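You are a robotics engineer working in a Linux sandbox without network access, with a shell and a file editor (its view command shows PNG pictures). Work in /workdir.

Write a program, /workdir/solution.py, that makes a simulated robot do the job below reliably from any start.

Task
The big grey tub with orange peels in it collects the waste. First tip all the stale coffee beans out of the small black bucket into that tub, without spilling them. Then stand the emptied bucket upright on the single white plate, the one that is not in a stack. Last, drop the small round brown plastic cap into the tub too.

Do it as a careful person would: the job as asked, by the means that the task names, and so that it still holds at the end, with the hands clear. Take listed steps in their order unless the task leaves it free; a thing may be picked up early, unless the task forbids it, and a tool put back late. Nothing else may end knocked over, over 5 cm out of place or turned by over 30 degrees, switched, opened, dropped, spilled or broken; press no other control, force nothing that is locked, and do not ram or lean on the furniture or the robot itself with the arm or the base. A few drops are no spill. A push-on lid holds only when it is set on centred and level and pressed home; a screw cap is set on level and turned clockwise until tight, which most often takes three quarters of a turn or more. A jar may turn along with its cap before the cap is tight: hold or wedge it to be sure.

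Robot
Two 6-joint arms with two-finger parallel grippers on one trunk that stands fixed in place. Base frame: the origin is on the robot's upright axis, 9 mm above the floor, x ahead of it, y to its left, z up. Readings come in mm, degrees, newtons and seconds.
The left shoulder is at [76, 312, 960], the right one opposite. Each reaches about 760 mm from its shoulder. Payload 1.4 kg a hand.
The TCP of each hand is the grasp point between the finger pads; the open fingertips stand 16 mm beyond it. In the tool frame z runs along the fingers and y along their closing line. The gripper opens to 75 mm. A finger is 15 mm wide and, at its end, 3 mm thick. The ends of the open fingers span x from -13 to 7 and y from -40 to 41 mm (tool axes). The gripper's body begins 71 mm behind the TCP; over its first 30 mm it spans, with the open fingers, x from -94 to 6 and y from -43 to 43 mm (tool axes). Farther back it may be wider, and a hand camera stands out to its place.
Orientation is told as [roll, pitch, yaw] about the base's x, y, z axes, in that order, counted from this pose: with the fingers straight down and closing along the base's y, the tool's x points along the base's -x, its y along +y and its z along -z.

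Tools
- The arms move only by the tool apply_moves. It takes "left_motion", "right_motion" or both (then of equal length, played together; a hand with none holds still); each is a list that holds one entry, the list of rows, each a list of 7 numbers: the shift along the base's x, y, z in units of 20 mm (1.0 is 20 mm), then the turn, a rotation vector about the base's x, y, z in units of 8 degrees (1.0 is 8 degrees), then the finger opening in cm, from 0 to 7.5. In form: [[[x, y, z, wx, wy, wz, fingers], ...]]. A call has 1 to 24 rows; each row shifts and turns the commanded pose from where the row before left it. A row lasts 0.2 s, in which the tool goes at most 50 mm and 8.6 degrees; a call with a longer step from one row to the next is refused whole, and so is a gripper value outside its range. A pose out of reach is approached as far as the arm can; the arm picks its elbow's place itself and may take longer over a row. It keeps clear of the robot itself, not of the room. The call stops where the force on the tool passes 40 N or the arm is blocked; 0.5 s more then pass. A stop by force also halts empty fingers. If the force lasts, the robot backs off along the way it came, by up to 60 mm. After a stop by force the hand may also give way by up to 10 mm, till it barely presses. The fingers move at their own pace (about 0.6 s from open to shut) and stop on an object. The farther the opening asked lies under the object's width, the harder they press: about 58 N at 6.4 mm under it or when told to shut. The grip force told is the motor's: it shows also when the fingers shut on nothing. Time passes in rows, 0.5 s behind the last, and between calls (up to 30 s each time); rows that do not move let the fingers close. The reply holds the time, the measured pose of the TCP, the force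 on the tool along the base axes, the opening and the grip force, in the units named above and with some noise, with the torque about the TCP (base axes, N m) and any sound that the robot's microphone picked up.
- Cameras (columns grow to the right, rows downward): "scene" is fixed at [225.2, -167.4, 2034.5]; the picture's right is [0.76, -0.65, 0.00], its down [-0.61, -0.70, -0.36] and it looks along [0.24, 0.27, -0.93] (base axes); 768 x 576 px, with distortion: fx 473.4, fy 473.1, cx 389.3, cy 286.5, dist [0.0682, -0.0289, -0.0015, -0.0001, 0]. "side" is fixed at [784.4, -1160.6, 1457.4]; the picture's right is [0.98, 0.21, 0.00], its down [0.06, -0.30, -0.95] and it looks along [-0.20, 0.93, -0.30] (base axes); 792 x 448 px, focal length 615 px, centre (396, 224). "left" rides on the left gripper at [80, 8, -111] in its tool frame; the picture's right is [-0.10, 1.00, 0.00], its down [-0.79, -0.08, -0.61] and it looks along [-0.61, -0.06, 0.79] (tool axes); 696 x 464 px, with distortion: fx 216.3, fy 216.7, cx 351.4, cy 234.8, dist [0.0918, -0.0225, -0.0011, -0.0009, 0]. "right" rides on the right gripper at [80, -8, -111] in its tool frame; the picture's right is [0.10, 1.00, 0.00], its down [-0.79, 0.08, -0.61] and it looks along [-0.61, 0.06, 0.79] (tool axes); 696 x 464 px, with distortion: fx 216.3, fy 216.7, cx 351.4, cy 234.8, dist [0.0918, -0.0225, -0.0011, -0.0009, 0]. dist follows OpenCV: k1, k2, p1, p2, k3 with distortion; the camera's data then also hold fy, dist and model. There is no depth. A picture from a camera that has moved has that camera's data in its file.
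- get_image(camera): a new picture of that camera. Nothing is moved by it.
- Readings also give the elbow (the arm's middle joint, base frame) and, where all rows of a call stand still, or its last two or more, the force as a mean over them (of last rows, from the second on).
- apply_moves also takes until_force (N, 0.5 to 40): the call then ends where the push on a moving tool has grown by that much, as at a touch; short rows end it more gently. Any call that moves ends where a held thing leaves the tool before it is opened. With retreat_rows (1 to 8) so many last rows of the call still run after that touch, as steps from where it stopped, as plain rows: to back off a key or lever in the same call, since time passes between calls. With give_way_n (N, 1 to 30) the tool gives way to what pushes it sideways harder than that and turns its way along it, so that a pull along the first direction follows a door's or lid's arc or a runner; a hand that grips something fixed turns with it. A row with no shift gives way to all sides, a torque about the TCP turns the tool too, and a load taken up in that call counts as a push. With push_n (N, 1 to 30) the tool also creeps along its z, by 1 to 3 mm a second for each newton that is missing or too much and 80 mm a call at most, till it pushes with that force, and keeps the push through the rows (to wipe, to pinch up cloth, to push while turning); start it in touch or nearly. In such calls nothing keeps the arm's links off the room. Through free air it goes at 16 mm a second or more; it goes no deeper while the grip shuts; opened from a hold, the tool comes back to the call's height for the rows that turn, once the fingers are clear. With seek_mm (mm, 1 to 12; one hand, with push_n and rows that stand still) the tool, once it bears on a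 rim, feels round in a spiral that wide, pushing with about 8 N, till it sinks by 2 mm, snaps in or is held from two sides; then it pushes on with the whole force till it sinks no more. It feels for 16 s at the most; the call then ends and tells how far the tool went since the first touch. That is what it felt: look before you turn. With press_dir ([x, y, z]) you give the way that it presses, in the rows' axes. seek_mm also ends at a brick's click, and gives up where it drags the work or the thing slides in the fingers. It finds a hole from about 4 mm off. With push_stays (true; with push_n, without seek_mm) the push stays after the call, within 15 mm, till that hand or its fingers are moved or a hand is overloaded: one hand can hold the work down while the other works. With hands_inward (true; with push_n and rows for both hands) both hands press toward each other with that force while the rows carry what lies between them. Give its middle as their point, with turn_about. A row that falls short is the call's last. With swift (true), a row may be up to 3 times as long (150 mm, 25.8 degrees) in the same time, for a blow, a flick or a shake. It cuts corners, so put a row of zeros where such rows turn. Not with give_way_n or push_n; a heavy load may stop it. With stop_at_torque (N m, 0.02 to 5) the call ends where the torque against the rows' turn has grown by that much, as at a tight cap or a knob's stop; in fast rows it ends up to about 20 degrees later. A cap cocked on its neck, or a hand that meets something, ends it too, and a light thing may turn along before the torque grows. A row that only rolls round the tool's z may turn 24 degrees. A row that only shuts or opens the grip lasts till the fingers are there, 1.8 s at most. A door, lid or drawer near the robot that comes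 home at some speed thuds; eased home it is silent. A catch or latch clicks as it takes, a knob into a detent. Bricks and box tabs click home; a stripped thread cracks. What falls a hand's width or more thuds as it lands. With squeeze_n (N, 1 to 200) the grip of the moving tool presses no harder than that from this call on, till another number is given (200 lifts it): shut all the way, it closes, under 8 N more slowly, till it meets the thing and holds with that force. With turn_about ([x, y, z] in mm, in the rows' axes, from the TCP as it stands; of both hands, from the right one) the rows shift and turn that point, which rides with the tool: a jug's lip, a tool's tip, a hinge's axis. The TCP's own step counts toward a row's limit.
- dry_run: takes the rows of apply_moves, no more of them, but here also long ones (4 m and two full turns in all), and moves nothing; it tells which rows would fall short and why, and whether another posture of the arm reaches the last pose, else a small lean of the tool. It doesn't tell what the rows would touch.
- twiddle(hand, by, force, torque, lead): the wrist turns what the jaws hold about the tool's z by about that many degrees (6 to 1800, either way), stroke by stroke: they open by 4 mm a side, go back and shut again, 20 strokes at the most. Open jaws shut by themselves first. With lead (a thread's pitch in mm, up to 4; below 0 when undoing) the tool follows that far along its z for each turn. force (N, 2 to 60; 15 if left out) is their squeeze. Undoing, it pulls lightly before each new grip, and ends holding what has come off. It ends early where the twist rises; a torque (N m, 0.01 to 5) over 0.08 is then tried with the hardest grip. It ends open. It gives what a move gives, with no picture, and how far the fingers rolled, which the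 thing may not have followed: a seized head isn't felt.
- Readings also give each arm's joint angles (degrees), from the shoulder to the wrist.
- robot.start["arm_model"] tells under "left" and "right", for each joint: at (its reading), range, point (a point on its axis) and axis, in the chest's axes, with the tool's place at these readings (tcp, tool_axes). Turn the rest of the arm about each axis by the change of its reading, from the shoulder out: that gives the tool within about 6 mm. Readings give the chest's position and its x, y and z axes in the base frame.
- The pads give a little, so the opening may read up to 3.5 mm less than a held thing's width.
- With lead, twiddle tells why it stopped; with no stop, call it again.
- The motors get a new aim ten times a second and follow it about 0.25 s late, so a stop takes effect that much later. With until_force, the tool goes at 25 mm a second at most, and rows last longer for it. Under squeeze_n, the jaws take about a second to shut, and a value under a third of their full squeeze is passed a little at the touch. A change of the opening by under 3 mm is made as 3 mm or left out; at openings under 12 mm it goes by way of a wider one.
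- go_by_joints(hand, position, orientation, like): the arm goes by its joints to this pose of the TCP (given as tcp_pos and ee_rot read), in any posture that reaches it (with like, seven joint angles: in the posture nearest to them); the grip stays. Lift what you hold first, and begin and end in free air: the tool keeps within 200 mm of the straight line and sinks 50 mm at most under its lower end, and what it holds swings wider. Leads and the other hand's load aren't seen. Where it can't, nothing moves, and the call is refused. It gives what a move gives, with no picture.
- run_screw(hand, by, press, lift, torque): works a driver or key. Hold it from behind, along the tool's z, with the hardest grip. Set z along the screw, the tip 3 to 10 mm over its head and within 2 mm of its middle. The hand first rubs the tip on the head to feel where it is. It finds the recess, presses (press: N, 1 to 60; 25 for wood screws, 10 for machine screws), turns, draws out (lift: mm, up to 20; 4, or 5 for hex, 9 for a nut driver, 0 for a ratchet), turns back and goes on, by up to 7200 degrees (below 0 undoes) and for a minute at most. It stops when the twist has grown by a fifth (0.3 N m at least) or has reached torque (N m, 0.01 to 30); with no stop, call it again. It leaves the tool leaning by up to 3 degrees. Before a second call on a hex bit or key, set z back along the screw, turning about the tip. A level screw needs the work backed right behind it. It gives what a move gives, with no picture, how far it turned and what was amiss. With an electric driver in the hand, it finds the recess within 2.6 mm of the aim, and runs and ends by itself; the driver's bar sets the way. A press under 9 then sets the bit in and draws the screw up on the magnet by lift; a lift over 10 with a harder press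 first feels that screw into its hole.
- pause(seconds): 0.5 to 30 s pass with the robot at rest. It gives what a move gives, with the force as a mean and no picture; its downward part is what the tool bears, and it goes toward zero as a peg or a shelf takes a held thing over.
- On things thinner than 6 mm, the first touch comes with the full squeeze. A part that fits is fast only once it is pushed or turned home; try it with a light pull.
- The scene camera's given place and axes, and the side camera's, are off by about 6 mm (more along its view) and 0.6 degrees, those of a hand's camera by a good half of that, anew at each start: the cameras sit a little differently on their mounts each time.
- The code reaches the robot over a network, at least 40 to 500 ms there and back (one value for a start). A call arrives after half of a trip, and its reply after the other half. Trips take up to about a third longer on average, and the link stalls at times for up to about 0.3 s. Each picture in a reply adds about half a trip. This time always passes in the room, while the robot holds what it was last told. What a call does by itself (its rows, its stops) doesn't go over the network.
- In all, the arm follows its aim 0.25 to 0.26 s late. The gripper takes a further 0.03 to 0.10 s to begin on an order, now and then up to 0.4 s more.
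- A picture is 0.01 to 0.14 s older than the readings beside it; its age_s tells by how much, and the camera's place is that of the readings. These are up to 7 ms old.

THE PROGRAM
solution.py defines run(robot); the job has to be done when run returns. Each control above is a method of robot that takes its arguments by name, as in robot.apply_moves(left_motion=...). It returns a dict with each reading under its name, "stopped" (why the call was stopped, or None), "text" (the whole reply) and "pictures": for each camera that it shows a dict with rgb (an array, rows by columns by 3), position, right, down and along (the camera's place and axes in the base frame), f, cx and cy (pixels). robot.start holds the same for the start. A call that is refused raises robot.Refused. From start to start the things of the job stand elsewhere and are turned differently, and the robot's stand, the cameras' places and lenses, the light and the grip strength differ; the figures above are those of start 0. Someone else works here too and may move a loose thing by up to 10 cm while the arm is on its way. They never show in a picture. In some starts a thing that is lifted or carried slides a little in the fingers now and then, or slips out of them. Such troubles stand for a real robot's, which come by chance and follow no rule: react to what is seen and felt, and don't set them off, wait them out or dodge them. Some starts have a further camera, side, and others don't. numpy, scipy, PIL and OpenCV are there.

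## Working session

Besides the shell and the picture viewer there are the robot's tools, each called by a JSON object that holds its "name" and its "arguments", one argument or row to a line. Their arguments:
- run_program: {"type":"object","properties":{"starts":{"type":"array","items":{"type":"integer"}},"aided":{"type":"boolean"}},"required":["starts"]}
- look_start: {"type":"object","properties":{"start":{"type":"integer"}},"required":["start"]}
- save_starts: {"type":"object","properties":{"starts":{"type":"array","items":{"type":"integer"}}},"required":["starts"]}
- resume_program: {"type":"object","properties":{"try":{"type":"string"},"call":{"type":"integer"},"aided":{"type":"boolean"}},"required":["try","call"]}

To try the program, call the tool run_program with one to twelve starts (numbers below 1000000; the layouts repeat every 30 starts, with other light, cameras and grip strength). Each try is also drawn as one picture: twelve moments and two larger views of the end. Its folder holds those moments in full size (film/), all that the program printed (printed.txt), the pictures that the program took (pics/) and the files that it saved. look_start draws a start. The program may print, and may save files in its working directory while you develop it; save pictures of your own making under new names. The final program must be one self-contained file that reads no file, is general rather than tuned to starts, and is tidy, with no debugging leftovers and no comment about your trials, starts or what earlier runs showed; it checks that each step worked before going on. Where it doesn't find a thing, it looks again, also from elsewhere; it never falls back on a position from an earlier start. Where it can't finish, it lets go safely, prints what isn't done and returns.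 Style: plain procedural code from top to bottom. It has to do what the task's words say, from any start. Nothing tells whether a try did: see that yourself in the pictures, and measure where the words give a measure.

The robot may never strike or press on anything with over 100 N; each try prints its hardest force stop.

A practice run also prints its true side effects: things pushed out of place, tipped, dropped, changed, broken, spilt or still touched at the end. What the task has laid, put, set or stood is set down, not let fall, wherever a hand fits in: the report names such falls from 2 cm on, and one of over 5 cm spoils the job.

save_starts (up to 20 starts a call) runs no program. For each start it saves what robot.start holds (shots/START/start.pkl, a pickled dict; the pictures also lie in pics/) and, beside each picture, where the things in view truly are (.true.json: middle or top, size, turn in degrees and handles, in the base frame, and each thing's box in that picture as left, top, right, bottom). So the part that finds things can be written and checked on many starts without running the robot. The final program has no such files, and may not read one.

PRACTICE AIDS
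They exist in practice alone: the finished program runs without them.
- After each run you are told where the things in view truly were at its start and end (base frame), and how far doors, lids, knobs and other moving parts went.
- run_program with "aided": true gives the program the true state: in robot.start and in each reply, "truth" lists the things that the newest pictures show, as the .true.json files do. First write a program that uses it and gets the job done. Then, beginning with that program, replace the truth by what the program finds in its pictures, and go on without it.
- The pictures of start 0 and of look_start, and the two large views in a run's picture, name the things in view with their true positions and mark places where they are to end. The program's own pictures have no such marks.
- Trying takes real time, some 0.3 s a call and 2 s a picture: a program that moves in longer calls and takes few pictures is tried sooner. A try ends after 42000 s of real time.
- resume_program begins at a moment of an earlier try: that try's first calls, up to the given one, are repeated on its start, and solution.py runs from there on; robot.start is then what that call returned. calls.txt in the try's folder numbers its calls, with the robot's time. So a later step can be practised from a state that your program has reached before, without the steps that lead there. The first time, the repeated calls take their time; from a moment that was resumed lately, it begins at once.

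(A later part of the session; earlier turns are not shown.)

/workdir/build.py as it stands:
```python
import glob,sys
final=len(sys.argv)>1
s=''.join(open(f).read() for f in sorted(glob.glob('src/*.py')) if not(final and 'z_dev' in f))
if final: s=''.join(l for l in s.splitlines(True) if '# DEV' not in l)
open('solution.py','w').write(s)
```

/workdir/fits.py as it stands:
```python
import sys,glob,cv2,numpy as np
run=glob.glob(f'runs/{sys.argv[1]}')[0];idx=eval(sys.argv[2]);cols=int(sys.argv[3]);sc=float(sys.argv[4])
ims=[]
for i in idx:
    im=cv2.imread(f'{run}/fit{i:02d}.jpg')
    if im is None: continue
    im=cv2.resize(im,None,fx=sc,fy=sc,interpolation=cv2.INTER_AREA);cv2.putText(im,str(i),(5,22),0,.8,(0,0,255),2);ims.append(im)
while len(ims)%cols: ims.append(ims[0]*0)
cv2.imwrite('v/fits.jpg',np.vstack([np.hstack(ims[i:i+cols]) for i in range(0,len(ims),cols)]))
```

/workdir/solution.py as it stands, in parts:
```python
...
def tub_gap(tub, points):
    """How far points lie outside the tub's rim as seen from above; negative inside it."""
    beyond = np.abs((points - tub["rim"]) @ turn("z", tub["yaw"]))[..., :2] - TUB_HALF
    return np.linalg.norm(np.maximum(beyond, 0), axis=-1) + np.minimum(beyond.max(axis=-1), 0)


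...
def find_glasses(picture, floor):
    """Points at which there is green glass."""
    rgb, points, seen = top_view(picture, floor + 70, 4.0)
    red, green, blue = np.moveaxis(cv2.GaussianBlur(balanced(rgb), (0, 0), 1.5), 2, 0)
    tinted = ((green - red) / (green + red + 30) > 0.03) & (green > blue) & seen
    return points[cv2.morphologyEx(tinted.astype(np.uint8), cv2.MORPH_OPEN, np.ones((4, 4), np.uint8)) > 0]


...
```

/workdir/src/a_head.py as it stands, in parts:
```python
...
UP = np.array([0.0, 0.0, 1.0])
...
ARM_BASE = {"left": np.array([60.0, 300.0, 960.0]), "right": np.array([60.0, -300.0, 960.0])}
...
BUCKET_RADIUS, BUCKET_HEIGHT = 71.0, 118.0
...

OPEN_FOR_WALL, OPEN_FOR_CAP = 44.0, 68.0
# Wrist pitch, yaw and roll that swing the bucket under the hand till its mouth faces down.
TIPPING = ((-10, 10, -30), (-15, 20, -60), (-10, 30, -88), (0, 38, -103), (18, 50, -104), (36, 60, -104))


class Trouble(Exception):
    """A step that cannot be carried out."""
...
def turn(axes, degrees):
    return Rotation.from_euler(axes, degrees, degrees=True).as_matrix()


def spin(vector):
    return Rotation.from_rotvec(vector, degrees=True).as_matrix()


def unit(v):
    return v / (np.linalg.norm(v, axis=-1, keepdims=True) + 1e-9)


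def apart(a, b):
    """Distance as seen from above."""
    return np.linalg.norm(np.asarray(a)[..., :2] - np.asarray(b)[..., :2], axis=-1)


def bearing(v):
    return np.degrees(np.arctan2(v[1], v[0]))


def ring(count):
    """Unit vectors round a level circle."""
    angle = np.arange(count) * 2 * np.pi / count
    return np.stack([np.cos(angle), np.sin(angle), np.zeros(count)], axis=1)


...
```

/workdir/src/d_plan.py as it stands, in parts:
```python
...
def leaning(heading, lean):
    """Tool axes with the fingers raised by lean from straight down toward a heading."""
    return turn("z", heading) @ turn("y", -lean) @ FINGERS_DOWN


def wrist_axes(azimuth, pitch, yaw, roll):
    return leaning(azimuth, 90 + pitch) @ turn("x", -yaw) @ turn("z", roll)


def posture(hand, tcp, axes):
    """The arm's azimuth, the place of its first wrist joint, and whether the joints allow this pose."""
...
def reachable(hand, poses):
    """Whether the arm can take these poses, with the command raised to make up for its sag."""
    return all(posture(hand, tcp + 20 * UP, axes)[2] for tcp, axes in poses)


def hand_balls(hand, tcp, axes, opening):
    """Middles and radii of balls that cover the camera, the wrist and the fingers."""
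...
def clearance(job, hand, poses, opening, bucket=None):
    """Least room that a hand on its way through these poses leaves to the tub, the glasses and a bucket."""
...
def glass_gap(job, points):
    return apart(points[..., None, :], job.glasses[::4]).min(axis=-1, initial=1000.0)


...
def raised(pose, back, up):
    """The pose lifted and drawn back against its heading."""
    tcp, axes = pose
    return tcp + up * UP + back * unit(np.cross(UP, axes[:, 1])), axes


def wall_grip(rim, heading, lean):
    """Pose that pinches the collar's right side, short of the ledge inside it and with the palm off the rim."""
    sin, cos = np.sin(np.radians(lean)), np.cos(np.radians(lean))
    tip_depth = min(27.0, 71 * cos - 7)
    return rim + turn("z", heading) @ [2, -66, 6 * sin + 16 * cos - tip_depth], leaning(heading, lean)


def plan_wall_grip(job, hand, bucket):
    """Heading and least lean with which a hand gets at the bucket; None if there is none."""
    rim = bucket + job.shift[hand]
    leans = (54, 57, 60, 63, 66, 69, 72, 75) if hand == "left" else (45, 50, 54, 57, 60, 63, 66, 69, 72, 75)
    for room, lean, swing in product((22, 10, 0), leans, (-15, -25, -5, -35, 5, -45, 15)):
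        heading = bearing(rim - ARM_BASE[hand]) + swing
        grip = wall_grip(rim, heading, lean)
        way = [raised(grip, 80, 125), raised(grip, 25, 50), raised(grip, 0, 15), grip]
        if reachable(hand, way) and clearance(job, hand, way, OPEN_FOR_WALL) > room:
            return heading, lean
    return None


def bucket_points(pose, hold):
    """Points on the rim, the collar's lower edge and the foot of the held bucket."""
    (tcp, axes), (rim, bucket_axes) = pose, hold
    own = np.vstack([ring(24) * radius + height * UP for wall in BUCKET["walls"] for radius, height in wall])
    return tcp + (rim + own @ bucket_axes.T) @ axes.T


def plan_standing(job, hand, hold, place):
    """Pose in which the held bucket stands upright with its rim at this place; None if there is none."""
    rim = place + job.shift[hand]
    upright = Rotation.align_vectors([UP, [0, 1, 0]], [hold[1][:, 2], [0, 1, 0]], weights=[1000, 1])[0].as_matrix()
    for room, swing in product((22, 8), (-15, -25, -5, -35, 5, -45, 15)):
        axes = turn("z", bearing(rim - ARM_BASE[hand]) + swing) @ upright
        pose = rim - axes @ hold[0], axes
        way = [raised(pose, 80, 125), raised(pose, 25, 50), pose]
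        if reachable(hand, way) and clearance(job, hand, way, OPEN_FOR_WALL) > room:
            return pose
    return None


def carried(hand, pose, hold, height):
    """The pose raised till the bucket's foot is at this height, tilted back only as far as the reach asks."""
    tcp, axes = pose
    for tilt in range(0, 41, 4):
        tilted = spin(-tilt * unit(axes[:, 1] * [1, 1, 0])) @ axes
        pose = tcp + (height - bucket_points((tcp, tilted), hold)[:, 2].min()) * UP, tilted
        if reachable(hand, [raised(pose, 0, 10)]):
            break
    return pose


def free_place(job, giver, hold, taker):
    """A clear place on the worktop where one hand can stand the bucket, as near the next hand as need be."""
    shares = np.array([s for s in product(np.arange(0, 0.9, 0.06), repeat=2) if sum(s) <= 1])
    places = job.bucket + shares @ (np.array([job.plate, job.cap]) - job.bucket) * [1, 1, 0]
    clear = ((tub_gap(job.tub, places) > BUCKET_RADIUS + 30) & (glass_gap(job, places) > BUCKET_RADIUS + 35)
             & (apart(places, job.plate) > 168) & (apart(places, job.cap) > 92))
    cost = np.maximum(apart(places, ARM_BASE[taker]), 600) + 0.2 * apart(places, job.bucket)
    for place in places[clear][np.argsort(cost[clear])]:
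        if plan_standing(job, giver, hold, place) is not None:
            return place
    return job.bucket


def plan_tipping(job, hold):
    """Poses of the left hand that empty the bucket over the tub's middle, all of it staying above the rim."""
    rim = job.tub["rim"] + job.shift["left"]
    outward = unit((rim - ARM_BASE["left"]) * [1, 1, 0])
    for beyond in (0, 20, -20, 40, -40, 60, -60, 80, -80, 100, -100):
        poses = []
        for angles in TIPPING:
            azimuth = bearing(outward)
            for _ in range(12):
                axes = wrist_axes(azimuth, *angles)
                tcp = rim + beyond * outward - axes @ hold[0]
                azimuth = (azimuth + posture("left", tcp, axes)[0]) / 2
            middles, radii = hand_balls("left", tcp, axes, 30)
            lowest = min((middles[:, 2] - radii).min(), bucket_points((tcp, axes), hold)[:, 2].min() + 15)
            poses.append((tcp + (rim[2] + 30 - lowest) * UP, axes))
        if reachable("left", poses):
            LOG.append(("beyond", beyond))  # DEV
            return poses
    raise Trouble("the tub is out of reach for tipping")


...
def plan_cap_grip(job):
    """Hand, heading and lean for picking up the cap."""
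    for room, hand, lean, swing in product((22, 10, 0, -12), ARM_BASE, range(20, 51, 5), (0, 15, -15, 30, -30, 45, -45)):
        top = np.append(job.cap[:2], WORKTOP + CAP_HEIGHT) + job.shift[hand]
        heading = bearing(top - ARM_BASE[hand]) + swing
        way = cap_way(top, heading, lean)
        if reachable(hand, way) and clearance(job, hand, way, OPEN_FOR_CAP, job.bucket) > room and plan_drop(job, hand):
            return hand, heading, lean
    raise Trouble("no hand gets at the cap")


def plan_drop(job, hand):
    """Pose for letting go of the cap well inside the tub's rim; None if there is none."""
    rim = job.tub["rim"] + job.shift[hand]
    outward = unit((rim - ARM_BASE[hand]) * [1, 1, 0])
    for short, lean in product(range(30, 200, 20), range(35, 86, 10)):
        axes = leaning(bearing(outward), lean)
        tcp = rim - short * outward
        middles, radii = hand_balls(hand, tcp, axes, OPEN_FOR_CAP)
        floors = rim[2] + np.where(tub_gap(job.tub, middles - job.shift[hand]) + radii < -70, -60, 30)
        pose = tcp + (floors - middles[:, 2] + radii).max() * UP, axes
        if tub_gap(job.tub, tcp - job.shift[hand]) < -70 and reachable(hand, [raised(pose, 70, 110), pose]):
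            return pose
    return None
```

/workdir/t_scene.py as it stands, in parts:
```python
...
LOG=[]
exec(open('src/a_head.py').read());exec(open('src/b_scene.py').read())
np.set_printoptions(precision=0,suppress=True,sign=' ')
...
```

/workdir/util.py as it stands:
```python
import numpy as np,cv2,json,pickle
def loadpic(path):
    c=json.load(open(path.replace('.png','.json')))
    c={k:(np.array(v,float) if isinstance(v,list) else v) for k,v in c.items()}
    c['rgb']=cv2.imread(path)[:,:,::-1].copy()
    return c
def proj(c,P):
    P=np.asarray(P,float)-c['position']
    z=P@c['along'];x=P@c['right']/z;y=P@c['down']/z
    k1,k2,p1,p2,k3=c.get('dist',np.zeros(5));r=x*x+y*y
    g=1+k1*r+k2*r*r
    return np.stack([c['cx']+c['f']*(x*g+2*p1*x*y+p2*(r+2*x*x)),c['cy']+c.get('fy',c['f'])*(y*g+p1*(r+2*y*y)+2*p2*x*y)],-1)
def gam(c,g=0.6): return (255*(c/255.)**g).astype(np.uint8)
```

{"name": "run_program", "arguments": {
  "starts": [6,10,1],
  "aided": true
}}

```text
start 6: the program crashed; ended at 114 s after 71 calls; force stops 0; side effects: none; picture: runs/007_start6/film.png
truly, at the start (base frame, mm): table bin middle [626.0, 18.0, 938.0], turned 23.0 degrees; bussing tub middle [638.0, 321.0, 959.0], turned -179.0 degrees; breakfast plate middle [515.0, -233.0, 891.0], turned 132.0 degrees; lid middle [464.0, 27.0, 888.0], turned 91.0 degrees; squeezed orange peel middle [543.0, 329.0, 898.0], turned -99.0 degrees; clean bench third drawer middle [578.0, -46.0, 746.0], slid to 0.0 (shut 0.0, open 350.0); water-spotted glass middle [733.0, -307.0, 923.0], turned 91.0 degrees; clean bench fourth drawer middle [588.0, -596.0, 746.0], slid to 0.0 (shut 0.0, open 350.0); juice glass middle [731.0, -217.0, 923.0], turned 91.0 degrees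; clean bench second drawer middle [568.0, 504.0, 746.0], slid to 0.0 (shut 0.0, open 350.0)
truly, at the end (base frame, mm): table bin middle [604.0, 18.0, 938.0], turned 29.0 degrees; bussing tub middle [638.0, 321.0, 959.0], turned -179.0 degrees; breakfast plate middle [515.0, -233.0, 891.0], turned 132.0 degrees; lid middle [464.0, 27.0, 888.0], turned 91.0 degrees; juice glass middle [731.0, -217.0, 923.0], turned 91.0 degrees; clean bench third drawer middle [578.0, -46.0, 746.0], slid to 0.0 (shut 0.0, open 350.0); water-spotted glass middle [831.0, -215.0, 923.0], turned 91.0 degrees; water-spotted glass middle [733.0, -307.0, 923.0], turned 91.0 degrees; squeezed orange peel middle [639.0, 301.0, 898.0], turned -139.0 degrees; squeezed orange peel middle [543.0, 329.0, 898.0], turned -99.0 degrees; water-spotted glass middle [833.0, -305.0, 923.0], turned 91.0 degrees; squeezed orange peel middle [733.0, 332.0, 898.0], turned -179.0 degrees
truly, parts that move: clean bench third drawer slides from 0 (shut) to 350 (open) mm: 0 at the start, 0 to 0 on the way, 0 at the end; clean bench fourth drawer slides from 0 (shut) to 350 (open) mm: 0 at the start, 0 to 0 on the way, 0 at the end; clean bench second drawer slides from 0 (shut) to 350 (open) mm: 0 at the start, 0 to 0 on the way, 0 at the end
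Plan (np.float64(-41.241349652157766), 54)
Pinch 0 0 0 yaw 64 ahead -4 depth 26 w 7.9 7.9 hand [0.1 0.6 0. ] lift 45 | ahead -1 depth 27 tilt [-1.4  0.3] 2
Pinch 10 0 0 yaw 61 ahead 7 depth 31 w 4.3 4.3 hand [1.1 0.  1.6] lift 49 | ahead -2 depth 32 tilt [-1.1  0.7] 1
Pinch 20 0 0 yaw 69 ahead 17 depth 23 w 5.3 3.6 hand [ 0.3 -0.3  0.2] lift 50 | ahead 13 depth 4 tilt [-3.2  3.8] 4
Pinch 0 7 0 yaw 69 ahead -3 depth 22 w 4.3 4.3 hand [ 0.  -0.4  1. ] lift 50 | ahead -2 depth 23 tilt [0.7 1.4] 2
Pinch 10 7 0 yaw 69 ahead 8 depth 16 w 4.3 4.3 hand [-0.2 -0.4  0.2] lift 50 | ahead 7 depth 17 tilt [0.5 1.5] 2
Traceback (most recent call last):
  File "solution.py", line 827, in run
    send(job,hand,[np.append(10*UP,np.zeros(3))]*5)
    ~~~~^^^^^^^^^^^^^^^^^^^^^^^^^^^^^^^^^^^^^^^^^^^
  File "solution.py", line 511, in send
    raise Trouble(f"the {hand} hand was stopped: {job.reading['stopped']}")
<run_path>.Trouble: the left hand was stopped: stopped in row 5 (left hand): the held thing left the tool; the commanded pose is now the measured one

start 10: the program ran to its end; ended at 173 s after 131 calls; force stops 0; side effects: none; picture: runs/007_start10/film.png
truly, at the start (base frame, mm): table bin middle [589.0, -2.0, 938.0], turned 91.0 degrees; bussing tub middle [524.0, 274.0, 959.0], turned -177.0 degrees; breakfast plate middle [458.0, -309.0, 891.0], turned 19.0 degrees; lid middle [439.0, -6.0, 888.0], turned 91.0 degrees; squeezed orange peel middle [429.0, 280.0, 898.0], turned -97.0 degrees; clean bench third drawer middle [553.0, -59.0, 747.0], slid to 0.0 (shut 0.0, open 350.0); squeezed orange peel middle [525.0, 254.0, 898.0], turned -137.0 degrees; water-spotted glass middle [709.0, -319.0, 924.0], turned 91.0 degrees; juice glass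 middle [707.0, -229.0, 924.0], turned 91.0 degrees; clean bench second drawer middle [540.0, 491.0, 747.0], slid to 0.0 (shut 0.0, open 350.0); clean bench fourth drawer middle [566.0, -609.0, 747.0], slid to 0.0 (shut 0.0, open 350.0); squeezed orange peel middle [619.0, 289.0, 898.0], turned -177.0 degrees
truly, at the end (base frame, mm): table bin middle [482.0, -40.0, 938.0], turned -177.0 degrees; bussing tub middle [524.0, 274.0, 959.0], turned -177.0 degrees; breakfast plate middle [458.0, -309.0, 891.0], turned 19.0 degrees; lid middle [397.0, 11.0, 888.0], turned 53.0 degrees; juice glass middle [707.0, -229.0, 924.0], turned 91.0 degrees; squeezed orange peel middle [525.0, 254.0, 898.0], turned -137.0 degrees; water-spotted glass middle [709.0, -319.0, 924.0], turned 91.0 degrees; squeezed orange peel middle [429.0, 280.0, 898.0], turned -97.0 degrees; water-spotted glass middle [807.0, -227.0, 924.0], turned 91.0 degrees; squeezed orange peel middle [619.0, 289.0, 898.0], turned -177.0 degrees
truly, parts that move: clean bench third drawer slides from 0 (shut) to 350 (open) mm: 0 at the start, 0 to 0 on the way, 0 at the end; clean bench second drawer slides from 0 (shut) to 350 (open) mm: 0 at the start, 0 to 0 on the way, 0 at the end; clean bench fourth drawer slides from 0 (shut) to 350 (open) mm: 0 at the start, 0 to 0 on the way, 0 at the end
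Plan (np.float64(-23.99800637677518), 54)
Pinch 0 0 0 yaw 115 ahead -3 depth 35 w 10.1 9.7 hand [-0.1  1.7  0.3] lift 49 | ahead -12 depth 36 tilt [-2.7  0. ] 1
Pinch 10 0 0 yaw 124 ahead 8 depth 28 w 11.4 11.4 hand [0.7 0.3 0.3] lift 47 | ahead -8 depth 29 tilt [-2.6 -2.2] 2
Pinch 20 0 0 yaw 138 ahead 17 depth 25 w 4.2 4.2 hand [0.5 1.9 0.7] lift 42 | ahead -3 depth 25 tilt [-1.7 -0.8] 1
Pinch 0 7 0 yaw 158 ahead -2 depth 19 w 4.2 4.2 hand [-0.3  0.2 -0.9] lift 34 | ahead -2 depth 20 tilt [-0.1 -0.9] 2
Pinch 10 7 0 yaw 158 ahead 8 depth 16 w 4.2 4.2 hand [-0.1  0.1 -0.9] lift 35 | ahead 9 depth 16 tilt [ 0.2 -0.4] 2
Pinch 20 7 0 yaw 158 ahead 18 depth 22 w 9.8 9.8 hand [-0.7 -0.1 -1.1] lift 34 | ahead 0 depth 22 tilt [-4.6 -3.9] 4
Pinch 10 3 12 yaw 156 ahead 9 depth 26 w 7.3 7.0 hand [ 0.3 -1.1  0.4] lift 41 | ahead -3 depth 28 tilt [-3.6 -0.4] 2
Pinch 10 3 24 yaw 152 ahead 8 depth 30 w 6.7 6.6 hand [-0.6  0.   0.8] lift 24 | ahead -7 depth 30 tilt [-2.9 -1.2] 2
Pinch 10 3 -12 yaw 195 ahead 7 depth 24 w 4.2 4.2 hand [0.1 0.7 0.3] lift 43 | ahead -1 depth 24 tilt [-0.6 -1.1] 1
Pinch 10 12 0 yaw 191 ahead 10 depth 15 w 4.2 4.2 hand [ 1.7 -1.2  0.1] lift 34 | ahead -2 depth 15 tilt [-1.3 -1.7] 2
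Pinch 10 -5 0 yaw 203 ahead 5 depth 28 w 8.6 8.0 hand [ 0.7  1.4 -0.3] lift 30 | ahead -4 depth 28 tilt [-3.7  1. ] 1

start 1: the program crashed; ended at 65 s after 39 calls; force stops 0; side effects: table bin is still touched; picture: runs/007_start1/film.png
truly, at the start (base frame, mm): table bin middle [640.0, 78.0, 940.0], turned 93.0 degrees; bussing tub middle [572.0, 358.0, 961.0], turned -174.0 degrees; breakfast plate middle [552.0, -134.0, 893.0], turned -74.0 degrees; lid middle [491.0, 71.0, 890.0], turned 93.0 degrees; squeezed orange peel middle [476.0, 358.0, 900.0], turned -94.0 degrees; clean bench fourth drawer middle [631.0, -548.0, 748.0], slid to 0.0 (shut 0.0, open 350.0); water-spotted glass middle [768.0, -256.0, 925.0], turned 93.0 degrees; squeezed orange peel middle [574.0, 338.0, 900.0], turned -134.0 degrees; clean bench third drawer middle [607.0, 1.0, 748.0], slid to 0.0 (shut 0.0, open 350.0); juice glass middle [764.0, -166.0, 925.0], turned 93.0 degrees; glass polisher switch middle [755.0, -503.0, 940.0], turned to -11.0 degrees (shut -11.0, open 11.0)
truly, at the end (base frame, mm): table bin middle [600.0, 103.0, 971.0], turned 129.0 degrees; bussing tub middle [572.0, 358.0, 961.0], turned -174.0 degrees; breakfast plate middle [552.0, -134.0, 893.0], turned -74.0 degrees; lid middle [491.0, 71.0, 890.0], turned 93.0 degrees; juice glass middle [764.0, -166.0, 925.0], turned 93.0 degrees; squeezed orange peel middle [574.0, 338.0, 900.0], turned -134.0 degrees; squeezed orange peel middle [476.0, 358.0, 900.0], turned -94.0 degrees; squeezed orange peel middle [665.0, 378.0, 900.0], turned -174.0 degrees; water-spotted glass middle [864.0, -161.0, 925.0], turned 93.0 degrees; water-spotted glass middle [768.0, -256.0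, 925.0], turned 93.0 degrees; water-spotted glass middle [868.0, -251.0, 925.0], turned 93.0 degrees
truly, parts that move: clean bench fourth drawer slides from 0 (shut) to 350 (open) mm: 0 at the start, 0 to 0 on the way, 0 at the end; clean bench third drawer slides from 0 (shut) to 350 (open) mm: 0 at the start, 0 to 0 on the way, 0 at the end; glass polisher switch turns from -11 (shut) to 11 (open) degrees: -11 at the start, -11 to -11 on the way, -11 at the end
Plan (np.float64(-25.297569772228687), 54)
Pinch 0 0 0 yaw 118 ahead -3 depth 33 w 10.1 10.1 hand [1.6 0.3 0.8] lift 40 | ahead -9 depth 35 tilt [-0.8  0.8] 2
Pinch 10 0 0 yaw 123 ahead 7 depth 23 w 11.1 11.1 hand [ 0.2  0.8 -0.8] lift 48 | ahead -0 depth 24 tilt [-2.2 -1.3] 2
Traceback (most recent call last):
  File "solution.py", line 828, in run
    h2=sight_hold(job,hand,hold); c1,y1,t1=T(); w2=width_of(job,hand);p2=pose_of(job,hand)[0]
  File "solution.py", line 608, in sight_hold
    rim, bucket_axes = sight_bucket(job, hand, tcp + axes @ hold[0], axes @ hold[1], 8, 5)
                       ~~~~~~~~~~~~^^^^^^^^^^^^^^^^^^^^^^^^^^^^^^^^^^^^^^^^^^^^^^^^^^^^^^^
  File "solution.py", line 600, in sight_bucket
    raise Trouble(f"the {hand} hand does not see the bucket where it should be")
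<run_path>.Trouble: the left hand does not see the bucket where it should be
```

```bash
cd /workdir && tail -14 runs/007_start1/log.txt | cut -c1-200; python3 fits.py 007_start1 "[7,9,10,11]" 2 0.8;  tail -12 runs/007_start6/log.txt | cut -c1-200
```

```text
fit 7 bucket left [ 625.1   89.7 1052.5] moved [-6.9  3.2  2.1] tilt [-0.8 -0.8] match 0.67
hold left [-8.3 68.7 -6.7] up [-80.  -2. -61.] depth 23.6 w 11.1
Pinch 10 0 0 yaw 123 ahead 7 depth 23 w 11.1 11.1 hand [ 0.2  0.8 -0.8] lift 48 | ahead -0 depth 24 tilt [-2.2 -1.3] 2
  mv 55.4 left [ 587.9   31.6 1037.6] err [ 4.3 -1.9 -3.7] [-0.2 -0.3  0. ] F [1.7, 0.1, -1.7] w 44.1 [27 36 60 31 92  1]
  pic left ([629.0, 87.0, 940.0], 0, [881.0, 999.0]) ([491.0, 71.0, 890.0], 0, [881.0, 899.0])
fit 8 bucket left [ 629.8   89.7 1003.5] moved [-8.3  6.4  0.7] tilt [-1.  0.] match 0.76
  mv 57.8 left [ 582.3   36.6 1018.6] err [-3.1 -1.1  2.8] [-0.  -0.1  0.2] F [-5.0, 0.5, -3.0] w 44.1 [27 33 67 25 92  1]
  mv 59.2 left [ 585.7   38.2 1009.7] err [0.3 0.5 8.9] [-0.1 -0.6 -0.1] F [1.8, -2.3, 1.7] w 44.1 [27 33 70 22 91  1]
  mv 60.5 left [585.9  38.4 998.6] err [0.5 0.7 7.8] [-0.2 -0.7 -0. ] F [-0.5, -0.7, 1.2] w 44.1 [27 33 72 20 91  1]
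  pic left ([629.0, 87.0, 940.0], 0, [881.0, 999.0]) ([491.0, 71.0, 890.0], 0, [881.0, 899.0])
fit 9 bucket left [ 631.    90.2 1001.5] moved [ 1.1  0.5 -2. ] tilt [ 0.7 -0. ] match 0.81
  pic left ([600.0, 103.0, 971.0], 1, [911.0, 1031.0]) ([491.0, 71.0, 890.0], 0, [881.0, 899.0])
fit 10 bucket left [ 610.   101.9 1027.9] moved [-16.    8.8  -5.3] tilt [ 5.8 -2.5] match 0.39
fit 11 bucket left [ 603.1  105.8 1032.3] moved [-22.9  12.6  -0.9] tilt [1.2 0.2] match 0.41
fit 16 bucket left [ 617.9   12.5 1061.8] moved [ 1.7  2.8 -0.5] tilt [-1.   1.3] match 0.68
hold left [-6.2 65.9  4.6] up [-78.   0. -62.] depth 16.7 w 4.3
Pinch 10 7 0 yaw 69 ahead 8 depth 16 w 4.3 4.3 hand [-0.2 -0.4  0.2] lift 50 | ahead 7 depth 17 tilt [0.5 1.5] 2
  mv 103.5 left [ 558.6  -22.9 1053.6] err [ 0.4 -1.6 -4.2] [-0.1 -0.2  0. ] F [-0.6, 0.1, -2.6] w 44.2 [31 38 52 37 82 -6]
  pic left ([613.0, 18.0, 938.0], 0, [879.0, 997.0]) ([464.0, 27.0, 888.0], 0, [879.0, 897.0])
fit 17 bucket left [ 621.8   11.7 1014.1] moved [1.3 3.7 1.7] tilt [-3.6  1.2] match 0.79
  mv 106.0 left [ 562.7  -25.9 1048.2] err [-2.1  0.2 14.8] [-0.5 -0.8 -0. ] F [-6.6, 3.3, -4.4] w 44.2 [31 38 53 34 82 -6]
  mv 107.7 left [ 565.1  -26.4 1015.8] err [ 0.3 -0.3 -2.6] [0.1 0.1 0. ] F [2.3, -1.8, 2.1] w 44.2 [31 38 59 29 82 -6]
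  mv 108.8 left [ 564.8  -26.2 1004.1] err [ 0.  -0.1 -4.3] [0.3 0.4 0.2] F [5.7, -3.4, 1.7] w 44.2 [31 38 62 27 82 -6]
  pic left ([613.0, 18.0, 938.0], 0, [879.0, 997.0]) ([464.0, 27.0, 888.0], 0, [879.0, 897.0])
fit 18 bucket left [ 619.9   11.5 1011.8] moved [-1.9 -0.1 -2.3] tilt [-2.   0.7] match 0.76
  !! 113.4 stopped in row 5 (left hand) the held thing left the tool; the commanded pose is now the measured one
```

View /workdir/v/fits.jpg

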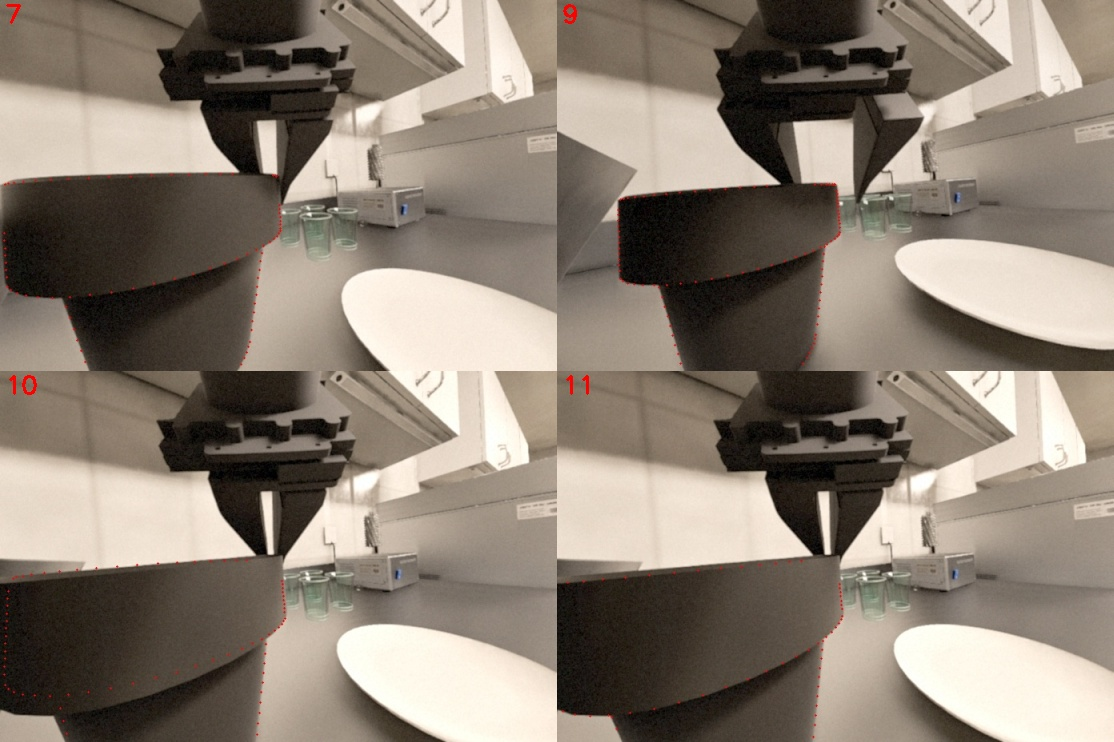

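```bash
cd /workdir && python3 build.py && cat > t_start.py <<'E'
import json,glob,builtins
from solution import *
print=builtins.print
for s in range(30):
    T={t['name']:t for f in glob.glob(f'shots/{s}/pics/*.true.json') for t in json.load(open(f))['things']}
    d=pickle.load(open(f'shots/{s}/start.pkl','rb'))
    tub=dict(rim=np.array(T['bussing tub']['centre']),yaw=T['bussing tub']['yaw'])
    l=np.array(d['left_tcp_pos']);b=np.array(T['table bin']['centre']);c=np.array(T['lid']['centre'])
    print(s,l.round(),np.round(d['right_tcp_pos']),'gap %.0f'%tub_gap(tub,l),'cam',np.round(d['pictures']['scene']['position']),'side' in d['pictures'],'cap-bucket',(c-b)[:2],'capgap %.0f'%tub_gap(tub,c))
E
python3 t_start.py; cat > t_in.py <<'E'
from util import *
import glob
f=sorted(glob.glob('runs/006_start0/pics/*scene.png'));print(f)
out=[]
for x,P in((f[0],[611,59,989]),(f[-1],[562,19,989]),(f[0],[590,341,890]),(f[-1],[590,341,890])):
    c=loadpic(x);u,v=proj(c,P).astype(int);r=45 if P[2]>900 else 90
    out.append(cv2.resize(gam(c['rgb'][v-r:v+r,u-r:u+r,::-1],.45),(360,360),interpolation=cv2.INTER_CUBIC))
cv2.imwrite('v/in.png',np.hstack(out))
E
python3 t_in.py
```

```text
0 [ 238.  461. 1034.] [ 303. -302.  884.] gap 154 cam [ 225. -167. 2034.] True cap-bucket [-175.   -6.] capgap 111
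1 [ 238.  461. 1034.] [ 396. -298.  885.] gap 91 cam [ 600.  -46. 2109.] True cap-bucket [-149.   -7.] capgap 97
2 [302. 302. 889.] [ 306. -302.  884.] gap 165 cam [ 426. -166. 2078.] True cap-bucket [-130.   13.] capgap 108
3 [ 238.  462. 1034.] [ 306. -299.  884.] gap 155 cam [ 189.  -58. 2080.] True cap-bucket [-189.  -18.] capgap 109
4 [ 306.  300. 1033.] [ 236. -463. 1034.] gap 110 cam [ 485.  136. 2110.] True cap-bucket [-124.   25.] capgap 110
5 [302. 246. 885.] [ 306. -303.  884.] gap 143 cam [ 575.  472. 2132.] True cap-bucket [-133.   41.] capgap 92
6 [ 238.  465. 1031.] [ 306. -301.  884.] gap 168 cam [ 171.   -8. 2039.] True cap-bucket [-162.    9.] capgap 111
7 [ 238.  461. 1034.] [ 306. -300.  884.] gap 98 cam [ 549. -120. 2112.] True cap-bucket [-187.   -8.] capgap 101
8 [298. 246. 884.] [ 306. -300.  884.] gap 150 cam [ 625. -336. 2074.] True cap-bucket [-126.  -21.] capgap 184
9 [292. 378. 885.] [ 308. -300.  884.] gap 164 cam [ 394. -265. 2063.] True cap-bucket [-108.    6.] capgap 155
10 [ 237.  464. 1035.] [ 306. -302.  884.] gap 52 cam [ 548. -148. 2108.] True cap-bucket [-150.   -4.] capgap 95
11 [ 237.  463. 1035.] [ 305. -300.  884.] gap 116 cam [ 447.  -12. 2142.] True cap-bucket [-156.  -18.] capgap 114
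12 [ 236.  463. 1034.] [ 307. -301.  884.] gap 140 cam [ 426. -130. 2114.] True cap-bucket [-139.   27.] capgap 109
13 [ 245.  469. 1034.] [ 308. -302.  884.] gap 164 cam [ 238.   98. 2068.] True cap-bucket [-113.   -3.] capgap 110
14 [ 236.  463. 1034.] [ 297. -245.  884.] gap 125 cam [ 312. -164. 2102.] True cap-bucket [-150.    1.] capgap 85
15 [ 237.  463. 1034.] [ 305. -303.  884.] gap 197 cam [ 298.  -53. 2110.] True cap-bucket [-150.   57.] capgap 110
16 [ 239.  462. 1034.] [ 237. -463. 1034.] gap 91 cam [ 242. -262. 2088.] True cap-bucket [-155.   10.] capgap 113
17 [ 237.  462. 1034.] [ 307. -299.  884.] gap 205 cam [ 525.  -96. 2115.] True cap-bucket [-136.    6.] capgap 111
18 [ 237.  463. 1034.] [ 308. -298.  885.] gap 175 cam [ 329. -148. 2131.] True cap-bucket [-132.   24.] capgap 112
19 [ 237.  462. 1034.] [ 306. -302.  884.] gap 205 cam [ 706.  212. 2122.] True cap-bucket [-150.   11.] capgap 147
20 [293. 375. 884.] [ 306. -300.  884.] gap 152 cam [ 636.   37. 2119.] True cap-bucket [-184.    5.] capgap 110
21 [ 235.  459. 1034.] [ 306. -300.  884.] gap 150 cam [ 663.  308. 2082.] True cap-bucket [-188.  -16.] capgap 110
22 [306. 301. 887.] [ 398. -302.  886.] gap 220 cam [ 448.  -78. 2083.] True cap-bucket [-123.    0.] capgap 111
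23 [ 237.  463. 1034.] [ 306. -298.  884.] gap 138 cam [ 422.  424. 2155.] True cap-bucket [-150.  -13.] capgap 111
24 [ 314.  301. 1033.] [ 237. -463. 1034.] gap 76 cam [ 312.  -30. 2174.] True cap-bucket [-135.   24.] capgap 117
25 [ 237.  462. 1034.] [ 306. -298.  884.] gap 91 cam [ 493.  176. 2135.] True cap-bucket [-158.   10.] capgap 121
26 [ 237.  463. 1034.] [ 307. -302.  884.] gap 195 cam [ 348.  139. 2092.] True cap-bucket [-107.  -21.] capgap 109
27 [ 238.  462. 1034.] [ 298. -246.  884.] gap 117 cam [ 101. -131. 2090.] True cap-bucket [-118.    5.] capgap 177
28 [ 306.  300. 1033.] [ 238. -460. 1034.] gap 78 cam [ 280.  209. 2132.] True cap-bucket [-157.   73.] capgap 157
29 [307. 300. 886.] [ 399. -300.  885.] gap 210 cam [ 489. -266. 2092.] True cap-bucket [-188.    9.] capgap 129
['runs/006_start0/pics/000_scene.png', 'runs/006_start0/pics/006_scene.png', 'runs/006_start0/pics/031_scene.png', 'runs/006_start0/pics/035_scene.png', 'runs/006_start0/pics/038_scene.png', 'runs/006_start0/pics/041_scene.png', 'runs/006_start0/pics/044_scene.png', 'runs/006_start0/pics/048_scene.png', 'runs/006_start0/pics/056_scene.png', 'runs/006_start0/pics/068_scene.png']
```

View /workdir/v/in.png

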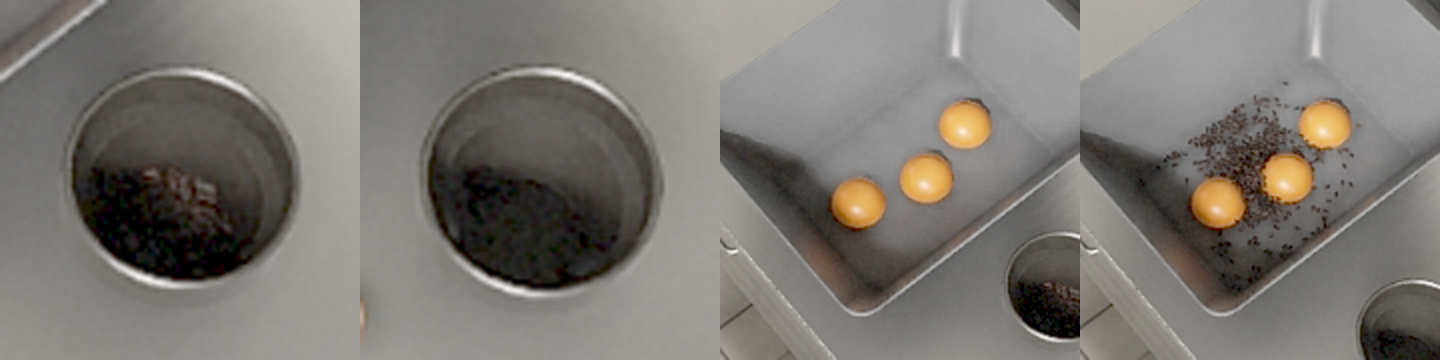

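```bash
cd /workdir && python3 - <<'E'
import re
def sub(path, a, b):
    s=open(path).read(); assert s.count(a)==1,(path,a,s.count(a)); open(path,'w').write(s.replace(a,b))
def func(path, name, new):
    s=open(path).read(); m=re.search(r'^def %s\(.*?(?=^\S|\Z)'%name, s[s.index('def %s('%name):][:1]+'', re.S|re.M)
    i=s.index('def %s('%name); m=re.search(r'\n\n\n(?=\S)', s[i:]); j=i+m.start()+1 if m else len(s)
    open(path,'w').write(s[:i]+new.strip('\n')+'\n'+s[j:])
open('ed.py','w').write('''import re
def sub(path, a, b):
    path='src/'+path; s=open(path).read(); assert s.count(a)==1,(path,a,s.count(a)); open(path,'w').write(s.replace(a,b))
def func(path, name, new):
    path='src/'+path; s=open(path).read()
    i=s.index('def %s('%name); m=re.search(r'\\n\\n\\n(?=\\S)', s[i:]); j=i+m.start()+1 if m else len(s)
    open(path,'w').write(s[:i]+new.strip('\\n')+'\\n'+s[j:])
''')
E
cat > e1.py <<'E'
from ed import *
func('d_plan.py','plan_standing','''
def plan_standing(job, hand, place):
    """Pose in which the held bucket stands upright with its rim at this place; None if there is none."""
    rim = place + job.shift[hand]
    upright = Rotation.align_vectors([UP, [0, 1, 0]], [job.hold[1][:, 2], [0, 1, 0]], weights=[1000, 1])[0].as_matrix()
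    for tilt, room, swing in product((0, 4, 8, 12, 18), (22, 8), SWINGS):
        axes = turn("z", bearing(rim - ARM_BASE[hand]) + swing) @ turn("y", -tilt) @ upright
        pose = rim - BUCKET_HEIGHT * UP - axes @ (job.hold[0] - BUCKET_HEIGHT * job.hold[1][:, 2]), axes
        way = [raised(pose, 80, 125), raised(pose, 25, 50), pose]
        if reachable(hand, way) and clearance(job, hand, way, OPEN_FOR_WALL) > room:
            return pose
    return None
''')
func('d_plan.py','carried','''
def carried(hand, pose, hold, height):
    """The pose raised till the bucket's foot is at this height, tilted and drawn back as far as the reach asks."""
    tcp, axes = pose
    inward = unit((ARM_BASE[hand] - tcp) * [1, 1, 0])
    for give in range(0, 60, 3):
        tilted = spin(-min(give, 24) * unit(axes[:, 1] * [1, 1, 0])) @ axes
        rise = height - bucket_points((tcp, tilted), hold)[:, 2].min()
        pose = tcp + rise * UP + 3 * max(give - 24, 0) * inward, tilted
        if reachable(hand, [raised(pose, 0, 10)]):
            break
    return pose
''')
func('d_plan.py','free_place','''
def free_place(job, giver, taker):
    """A clear place on the worktop where one hand can stand the bucket, as near the next hand as need be."""
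    shares = np.array([s for s in product(np.arange(0, 0.9, 0.04), repeat=2) if sum(s) <= 1])
    places = job.bucket + shares @ (np.array([job.plate, job.cap]) - job.bucket) * [1, 1, 0]
    clear = ((tub_gap(job.tub, places) > BUCKET_RADIUS + 30) & (glass_gap(job, places) > BUCKET_RADIUS + 35)
             & (apart(places, job.plate) > 168) & (apart(places, job.cap) > 86))
    cost = np.maximum(apart(places, ARM_BASE[taker]), 600) + 0.2 * apart(places, job.bucket)
    for place in places[clear][np.argsort(cost[clear])]:
        pose = plan_standing(job, giver, place)
        if pose is not None and tilt_of(pose[1] @ job.hold[1]) < 2:
            return place
    return job.bucket
''')
func('d_plan.py','plan_tipping','''
def tipping_pose(job, angles, beyond):
    """Pose with these wrist angles that keeps bucket and hand just above the rim, this far beyond the tub's middle."""
    rim = job.tub["rim"] + job.shift["left"]
    outward = unit((rim - ARM_BASE["left"]) * [1, 1, 0])
    azimuth = bearing(outward)
    for _ in range(12):
        axes = wrist_axes(azimuth, *angles)
        tcp = rim + beyond * outward - axes @ job.hold[0]
        azimuth = (azimuth + posture("left", tcp, axes)[0]) / 2
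    middles, radii = hand_balls("left", tcp, axes, 30)
    lowest = min((middles[:, 2] - radii).min(), bucket_points((tcp, axes), job.hold)[:, 2].min() + 15)
    return tcp + (rim[2] + 30 - lowest) * UP, axes


def plan_tipping(job):
    """Poses of the left hand that empty the bucket. The beans fly toward the robot, so it aims beyond the middle."""
    poses = []
    for angles, extra in zip(TIPPING, (30, 10, 0, 0, 0, 0)):
        options = (raised(tipping_pose(job, angles, beyond), 0, extra) for beyond in range(30, -121, -15))
        poses.append(next((pose for pose in options if reachable("left", [pose])), None))
        if poses[-1] is None:
            raise Trouble("the tub is out of reach for tipping")
    return poses
''')
func('d_plan.py','plan_drop','''
def plan_drop(job, hand):
    """The lowest pose for letting go of the cap well inside the tub's rim; None if there is none."""
    rim = job.tub["rim"] + job.shift[hand]
    outward = unit((rim - ARM_BASE[hand]) * [1, 1, 0])
    for inside, lean, short in product((110, 70), range(25, 86, 10), range(30, 200, 15)):
        axes = leaning(bearing(outward), lean)
        tcp = rim - short * outward
        middles, radii = hand_balls(hand, tcp, axes, OPEN_FOR_CAP)
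        floors = rim[2] + np.where(tub_gap(job.tub, middles - job.shift[hand]) + radii < -45, -60, 30)
        pose = tcp + (floors - middles[:, 2] + radii).max() * UP, axes
        if tub_gap(job.tub, tcp - job.shift[hand]) < -inside and reachable(hand, [raised(pose, 40, 70), pose]):
            return pose
    return None
''')
sub('d_plan.py','''    for room, lean, swing in product((22, 10, 0), leans, (-15, -25, -5, -35, 5, -45, 15)):''','''    for room, lean, swing in product((22, 10, 0), leans, SWINGS):''')
sub('a_head.py','''OPEN_FOR_WALL, OPEN_FOR_CAP = 44.0, 68.0
''','''OPEN_FOR_WALL, OPEN_FOR_CAP = 44.0, 68.0
# Headings of a hand at the bucket, counted from the arm's line to it, the best first.
SWINGS = (-15, -25, -5, -35, 5, -45, 15)
''')
sub('a_head.py','''def ring(count):''','''def tilt_of(axes):
    return np.degrees(np.arccos(np.clip(axes[2, 2], -1, 1)))


def ring(count):''')
E
python3 e1.py && python3 build.py && cat > t_plan.py <<'E'
import json,glob,time,builtins,sys
from solution import *
print=builtins.print
sh=np.array(eval(sys.argv[1])) if len(sys.argv)>1 else np.array([8,0,15.])
for s in range(30):
    T={t['name']:t for f in glob.glob(f'shots/{s}/pics/*.true.json') for t in json.load(open(f))['things']}
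    d=pickle.load(open(f'shots/{s}/start.pkl','rb'))
    P=lambda n,h:np.array([*T[n]['centre'][:2],880.+h])
    job=SimpleNamespace(shift={h:sh for h in ARM_BASE},tub=dict(rim=P('bussing tub',160),yaw=T['bussing tub']['yaw']),bucket=P('table bin',118),plate=P('breakfast plate',22),cap=P('lid',13),glasses=find_glasses(d['pictures']['scene'],880.))
    t=time.time()
    def grip(h,pl):
        rim=job.bucket+job.shift[h];g=wall_grip(rim,*pl);job.hold=((rim-g[0])@g[1],g[1].T);return g
    pl=plan_wall_grip(job,'left',job.bucket);pr=plan_wall_grip(job,'right',job.bucket);pre=''
    if pl is None or pl[1]>62:
        grip('right',pr);fp=free_place(job,'right','left');pre='%s pre R%d %s'%(pl and pl[1],pr[1],(fp-job.bucket)[:2].round());job.bucket=fp;pl=plan_wall_grip(job,'left',fp)
    g=grip('left',pl);hold=job.hold
    c=[carried('left',g,hold,h) for h in (920,1005,1095)]
    tp=plan_tipping(job);b=[int((p[0]+p[1]@hold[0]-job.tub['rim']-sh)[0]) for p in tp];gap=max(tub_gap(job.tub,bucket_points(p,hold)).max() for p in tp);ok=reachable('left',c)
    fp=free_place(job,'left','right');pr2=plan_wall_grip(job,'right',fp);mv=(fp-job.bucket)[:2].round();job.bucket=fp
    grip('right',pr2);ps=plan_standing(job,'right',P('breakfast plate',124));job.bucket=P('breakfast plate',124)
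    cp=plan_cap_grip(job);dr=plan_drop(job,cp[0])
    print(s,pre,'L',int(pl[0]),pl[1],'->R',pr2 and pr2[1],mv,'plate',ps and int(tilt_of(ps[1]@job.hold[1])),'tip',b,int(gap),ok,[int(apart(x[0],g[0])) for x in c],'cap',cp[0],int(cp[1]),cp[2],(dr[0]-job.tub['rim']-sh).round(),'%.1f'%(time.time()-t))
E
python3 t_plan.py
```

```text
0  L -28 54 ->R 50 [-47. -37.] plate 0 tip [0, -14, 29, 29, 29, 29] -67 True [0, 0, 17] cap left -32 20 [-75.  -5.  30.] 0.1
1  L -25 54 ->R 54 [-65. -45.] plate 0 tip [29, 29, 29, 29, 29, 29] -67 True [0, 0, 35] cap left 2 30 [-30.  -3. -47.] 0.0
2 69 pre R50 [-42.   4.] L -40 60 ->R 45 [0. 0.] plate 0 tip [-74, -89, -14, 29, 29, 29] -69 True [0, 0, 26] cap left -25 35 [-119.   18.   54.] 0.1
3  L -25 60 ->R 50 [-95. -58.] plate 0 tip [-14, -29, 29, 29, 29, 29] -67 True [0, 0, 17] cap left -29 20 [-90.  -9.  30.] 0.1
4  L -40 54 ->R 45 [0. 0.] plate 0 tip [-29, -29, 29, 29, 29, 29] -67 True [0, 0, 17] cap left -41 25 [-104.   11.   30.] 0.1
5  L -44 54 ->R 50 [-5.  2.] plate 0 tip [14, 14, 29, 29, 29, 29] -20 True [0, 0, 17] cap left -33 20 [-59. -10.  30.] 0.0
6  L -41 57 ->R 50 [-48. -18.] plate 0 tip [-14, -29, 29, 29, 29, 29] -67 True [0, 0, 17] cap left -33 25 [-105.   -4.   30.] 0.1
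7 63 pre R54 [-58. -13.] L -29 54 ->R 45 [0. 0.] plate 0 tip [29, 29, 29, 29, 29, 29] -69 True [0, 0, 26] cap left -12 30 [-30.   3. -47.] 0.1
8 63 pre R50 [-40.  -7.] L -51 57 ->R 45 [0. 0.] plate 0 tip [-59, -74, 0, 29, 29, 29] -67 True [0, 0, 35] cap left -42 40 [-105.    8.   54.] 0.1
9  L -50 54 ->R 45 [0. 0.] plate 0 tip [-44, -59, 14, 29, 29, 29] -67 True [0, 0, 17] cap left -41 25 [-119.   13.   30.] 0.1
10  L -24 57 ->R 50 [ -5. -12.] plate 0 tip [29, 29, 29, 29, 29, 29] -69 True [0, 0, 26] cap left -8 30 [-30.   2. -47.] 0.0
11  L -37 54 ->R 50 [0. 0.] plate 0 tip [0, 0, 29, 29, 29, 29] -59 True [0, 0, 17] cap left -43 25 [-30.   0. -48.] 0.0
12  L -38 60 ->R 50 [0. 0.] plate 0 tip [0, -14, 29, 29, 29, 29] -63 True [0, 0, 26] cap left -39 25 [-75.   4.  30.] 0.1
13  L -31 54 ->R 50 [-19. -11.] plate 0 tip [-29, -29, 29, 29, 29, 29] -67 True [0, 0, 8] cap left -32 25 [-105.   -4.   30.] 0.1
14  L -30 54 ->R 45 [-2. -8.] plate 0 tip [29, 29, 29, 29, 29, 29] -18 True [0, 0, 8] cap left -16 30 [-30.   1.  30.] 0.0
15  L -45 60 ->R 50 [-21.  -4.] plate 0 tip [-44, -44, 29, 29, 29, 29] -67 True [0, 0, 26] cap left -33 25 [-120.   -1.   30.] 0.1
16  L -41 54 ->R 45 [0. 0.] plate 0 tip [29, 29, 29, 29, 29, 29] -69 True [0, 0, 17] cap left -31 25 [-30.   4. -47.] 0.0
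17  L -39 54 ->R 50 [-46. -21.] plate 0 tip [-44, -59, 14, 29, 29, 29] -67 True [0, 0, 8] cap left -30 20 [-120.   -7.   30.] 0.1
18 72 pre R54 [-42.   8.] L -40 63 ->R 50 [0. 0.] plate 0 tip [-29, -44, 29, 29, 29, 29] -56 True [0, 0, 26] cap left -24 35 [-30.   3. -48.] 0.1
19 72 pre R57 [-60.   4.] L -48 60 ->R 50 [0. 0.] plate 0 tip [-29, -29, 29, 29, 29, 29] -67 True [0, 0, 26] cap left -38 35 [-105.    9.   30.] 0.1
20 66 pre R54 [-88.   2.] L -39 54 ->R 45 [0. 0.] plate 0 tip [-44, -59, 14, 29, 29, 29] -67 True [0, 0, 8] cap left -40 25 [-119.   14.   30.] 0.1
21  L -27 54 ->R 50 [-53. -38.] plate 0 tip [0, 0, 29, 29, 29, 29] -67 True [0, 0, 8] cap left -33 20 [-75.  -5.  30.] 0.0Traceback (most recent call last):
  File "/workdir/t_plan.py", line 18, in <module>
    tp=plan_tipping(job);b=[int((p[0]+p[1]@hold[0]-job.tub['rim']-sh)[0]) for p in tp];gap=max(tub_gap(job.tub,bucket_points(p,hold)).max() for p in tp);ok=reachable('left',c)
  File "/workdir/solution.py", line 471, in plan_tipping
    raise Trouble("the tub is out of reach for tipping")
solution.Trouble: the tub is out of reach for tipping
```

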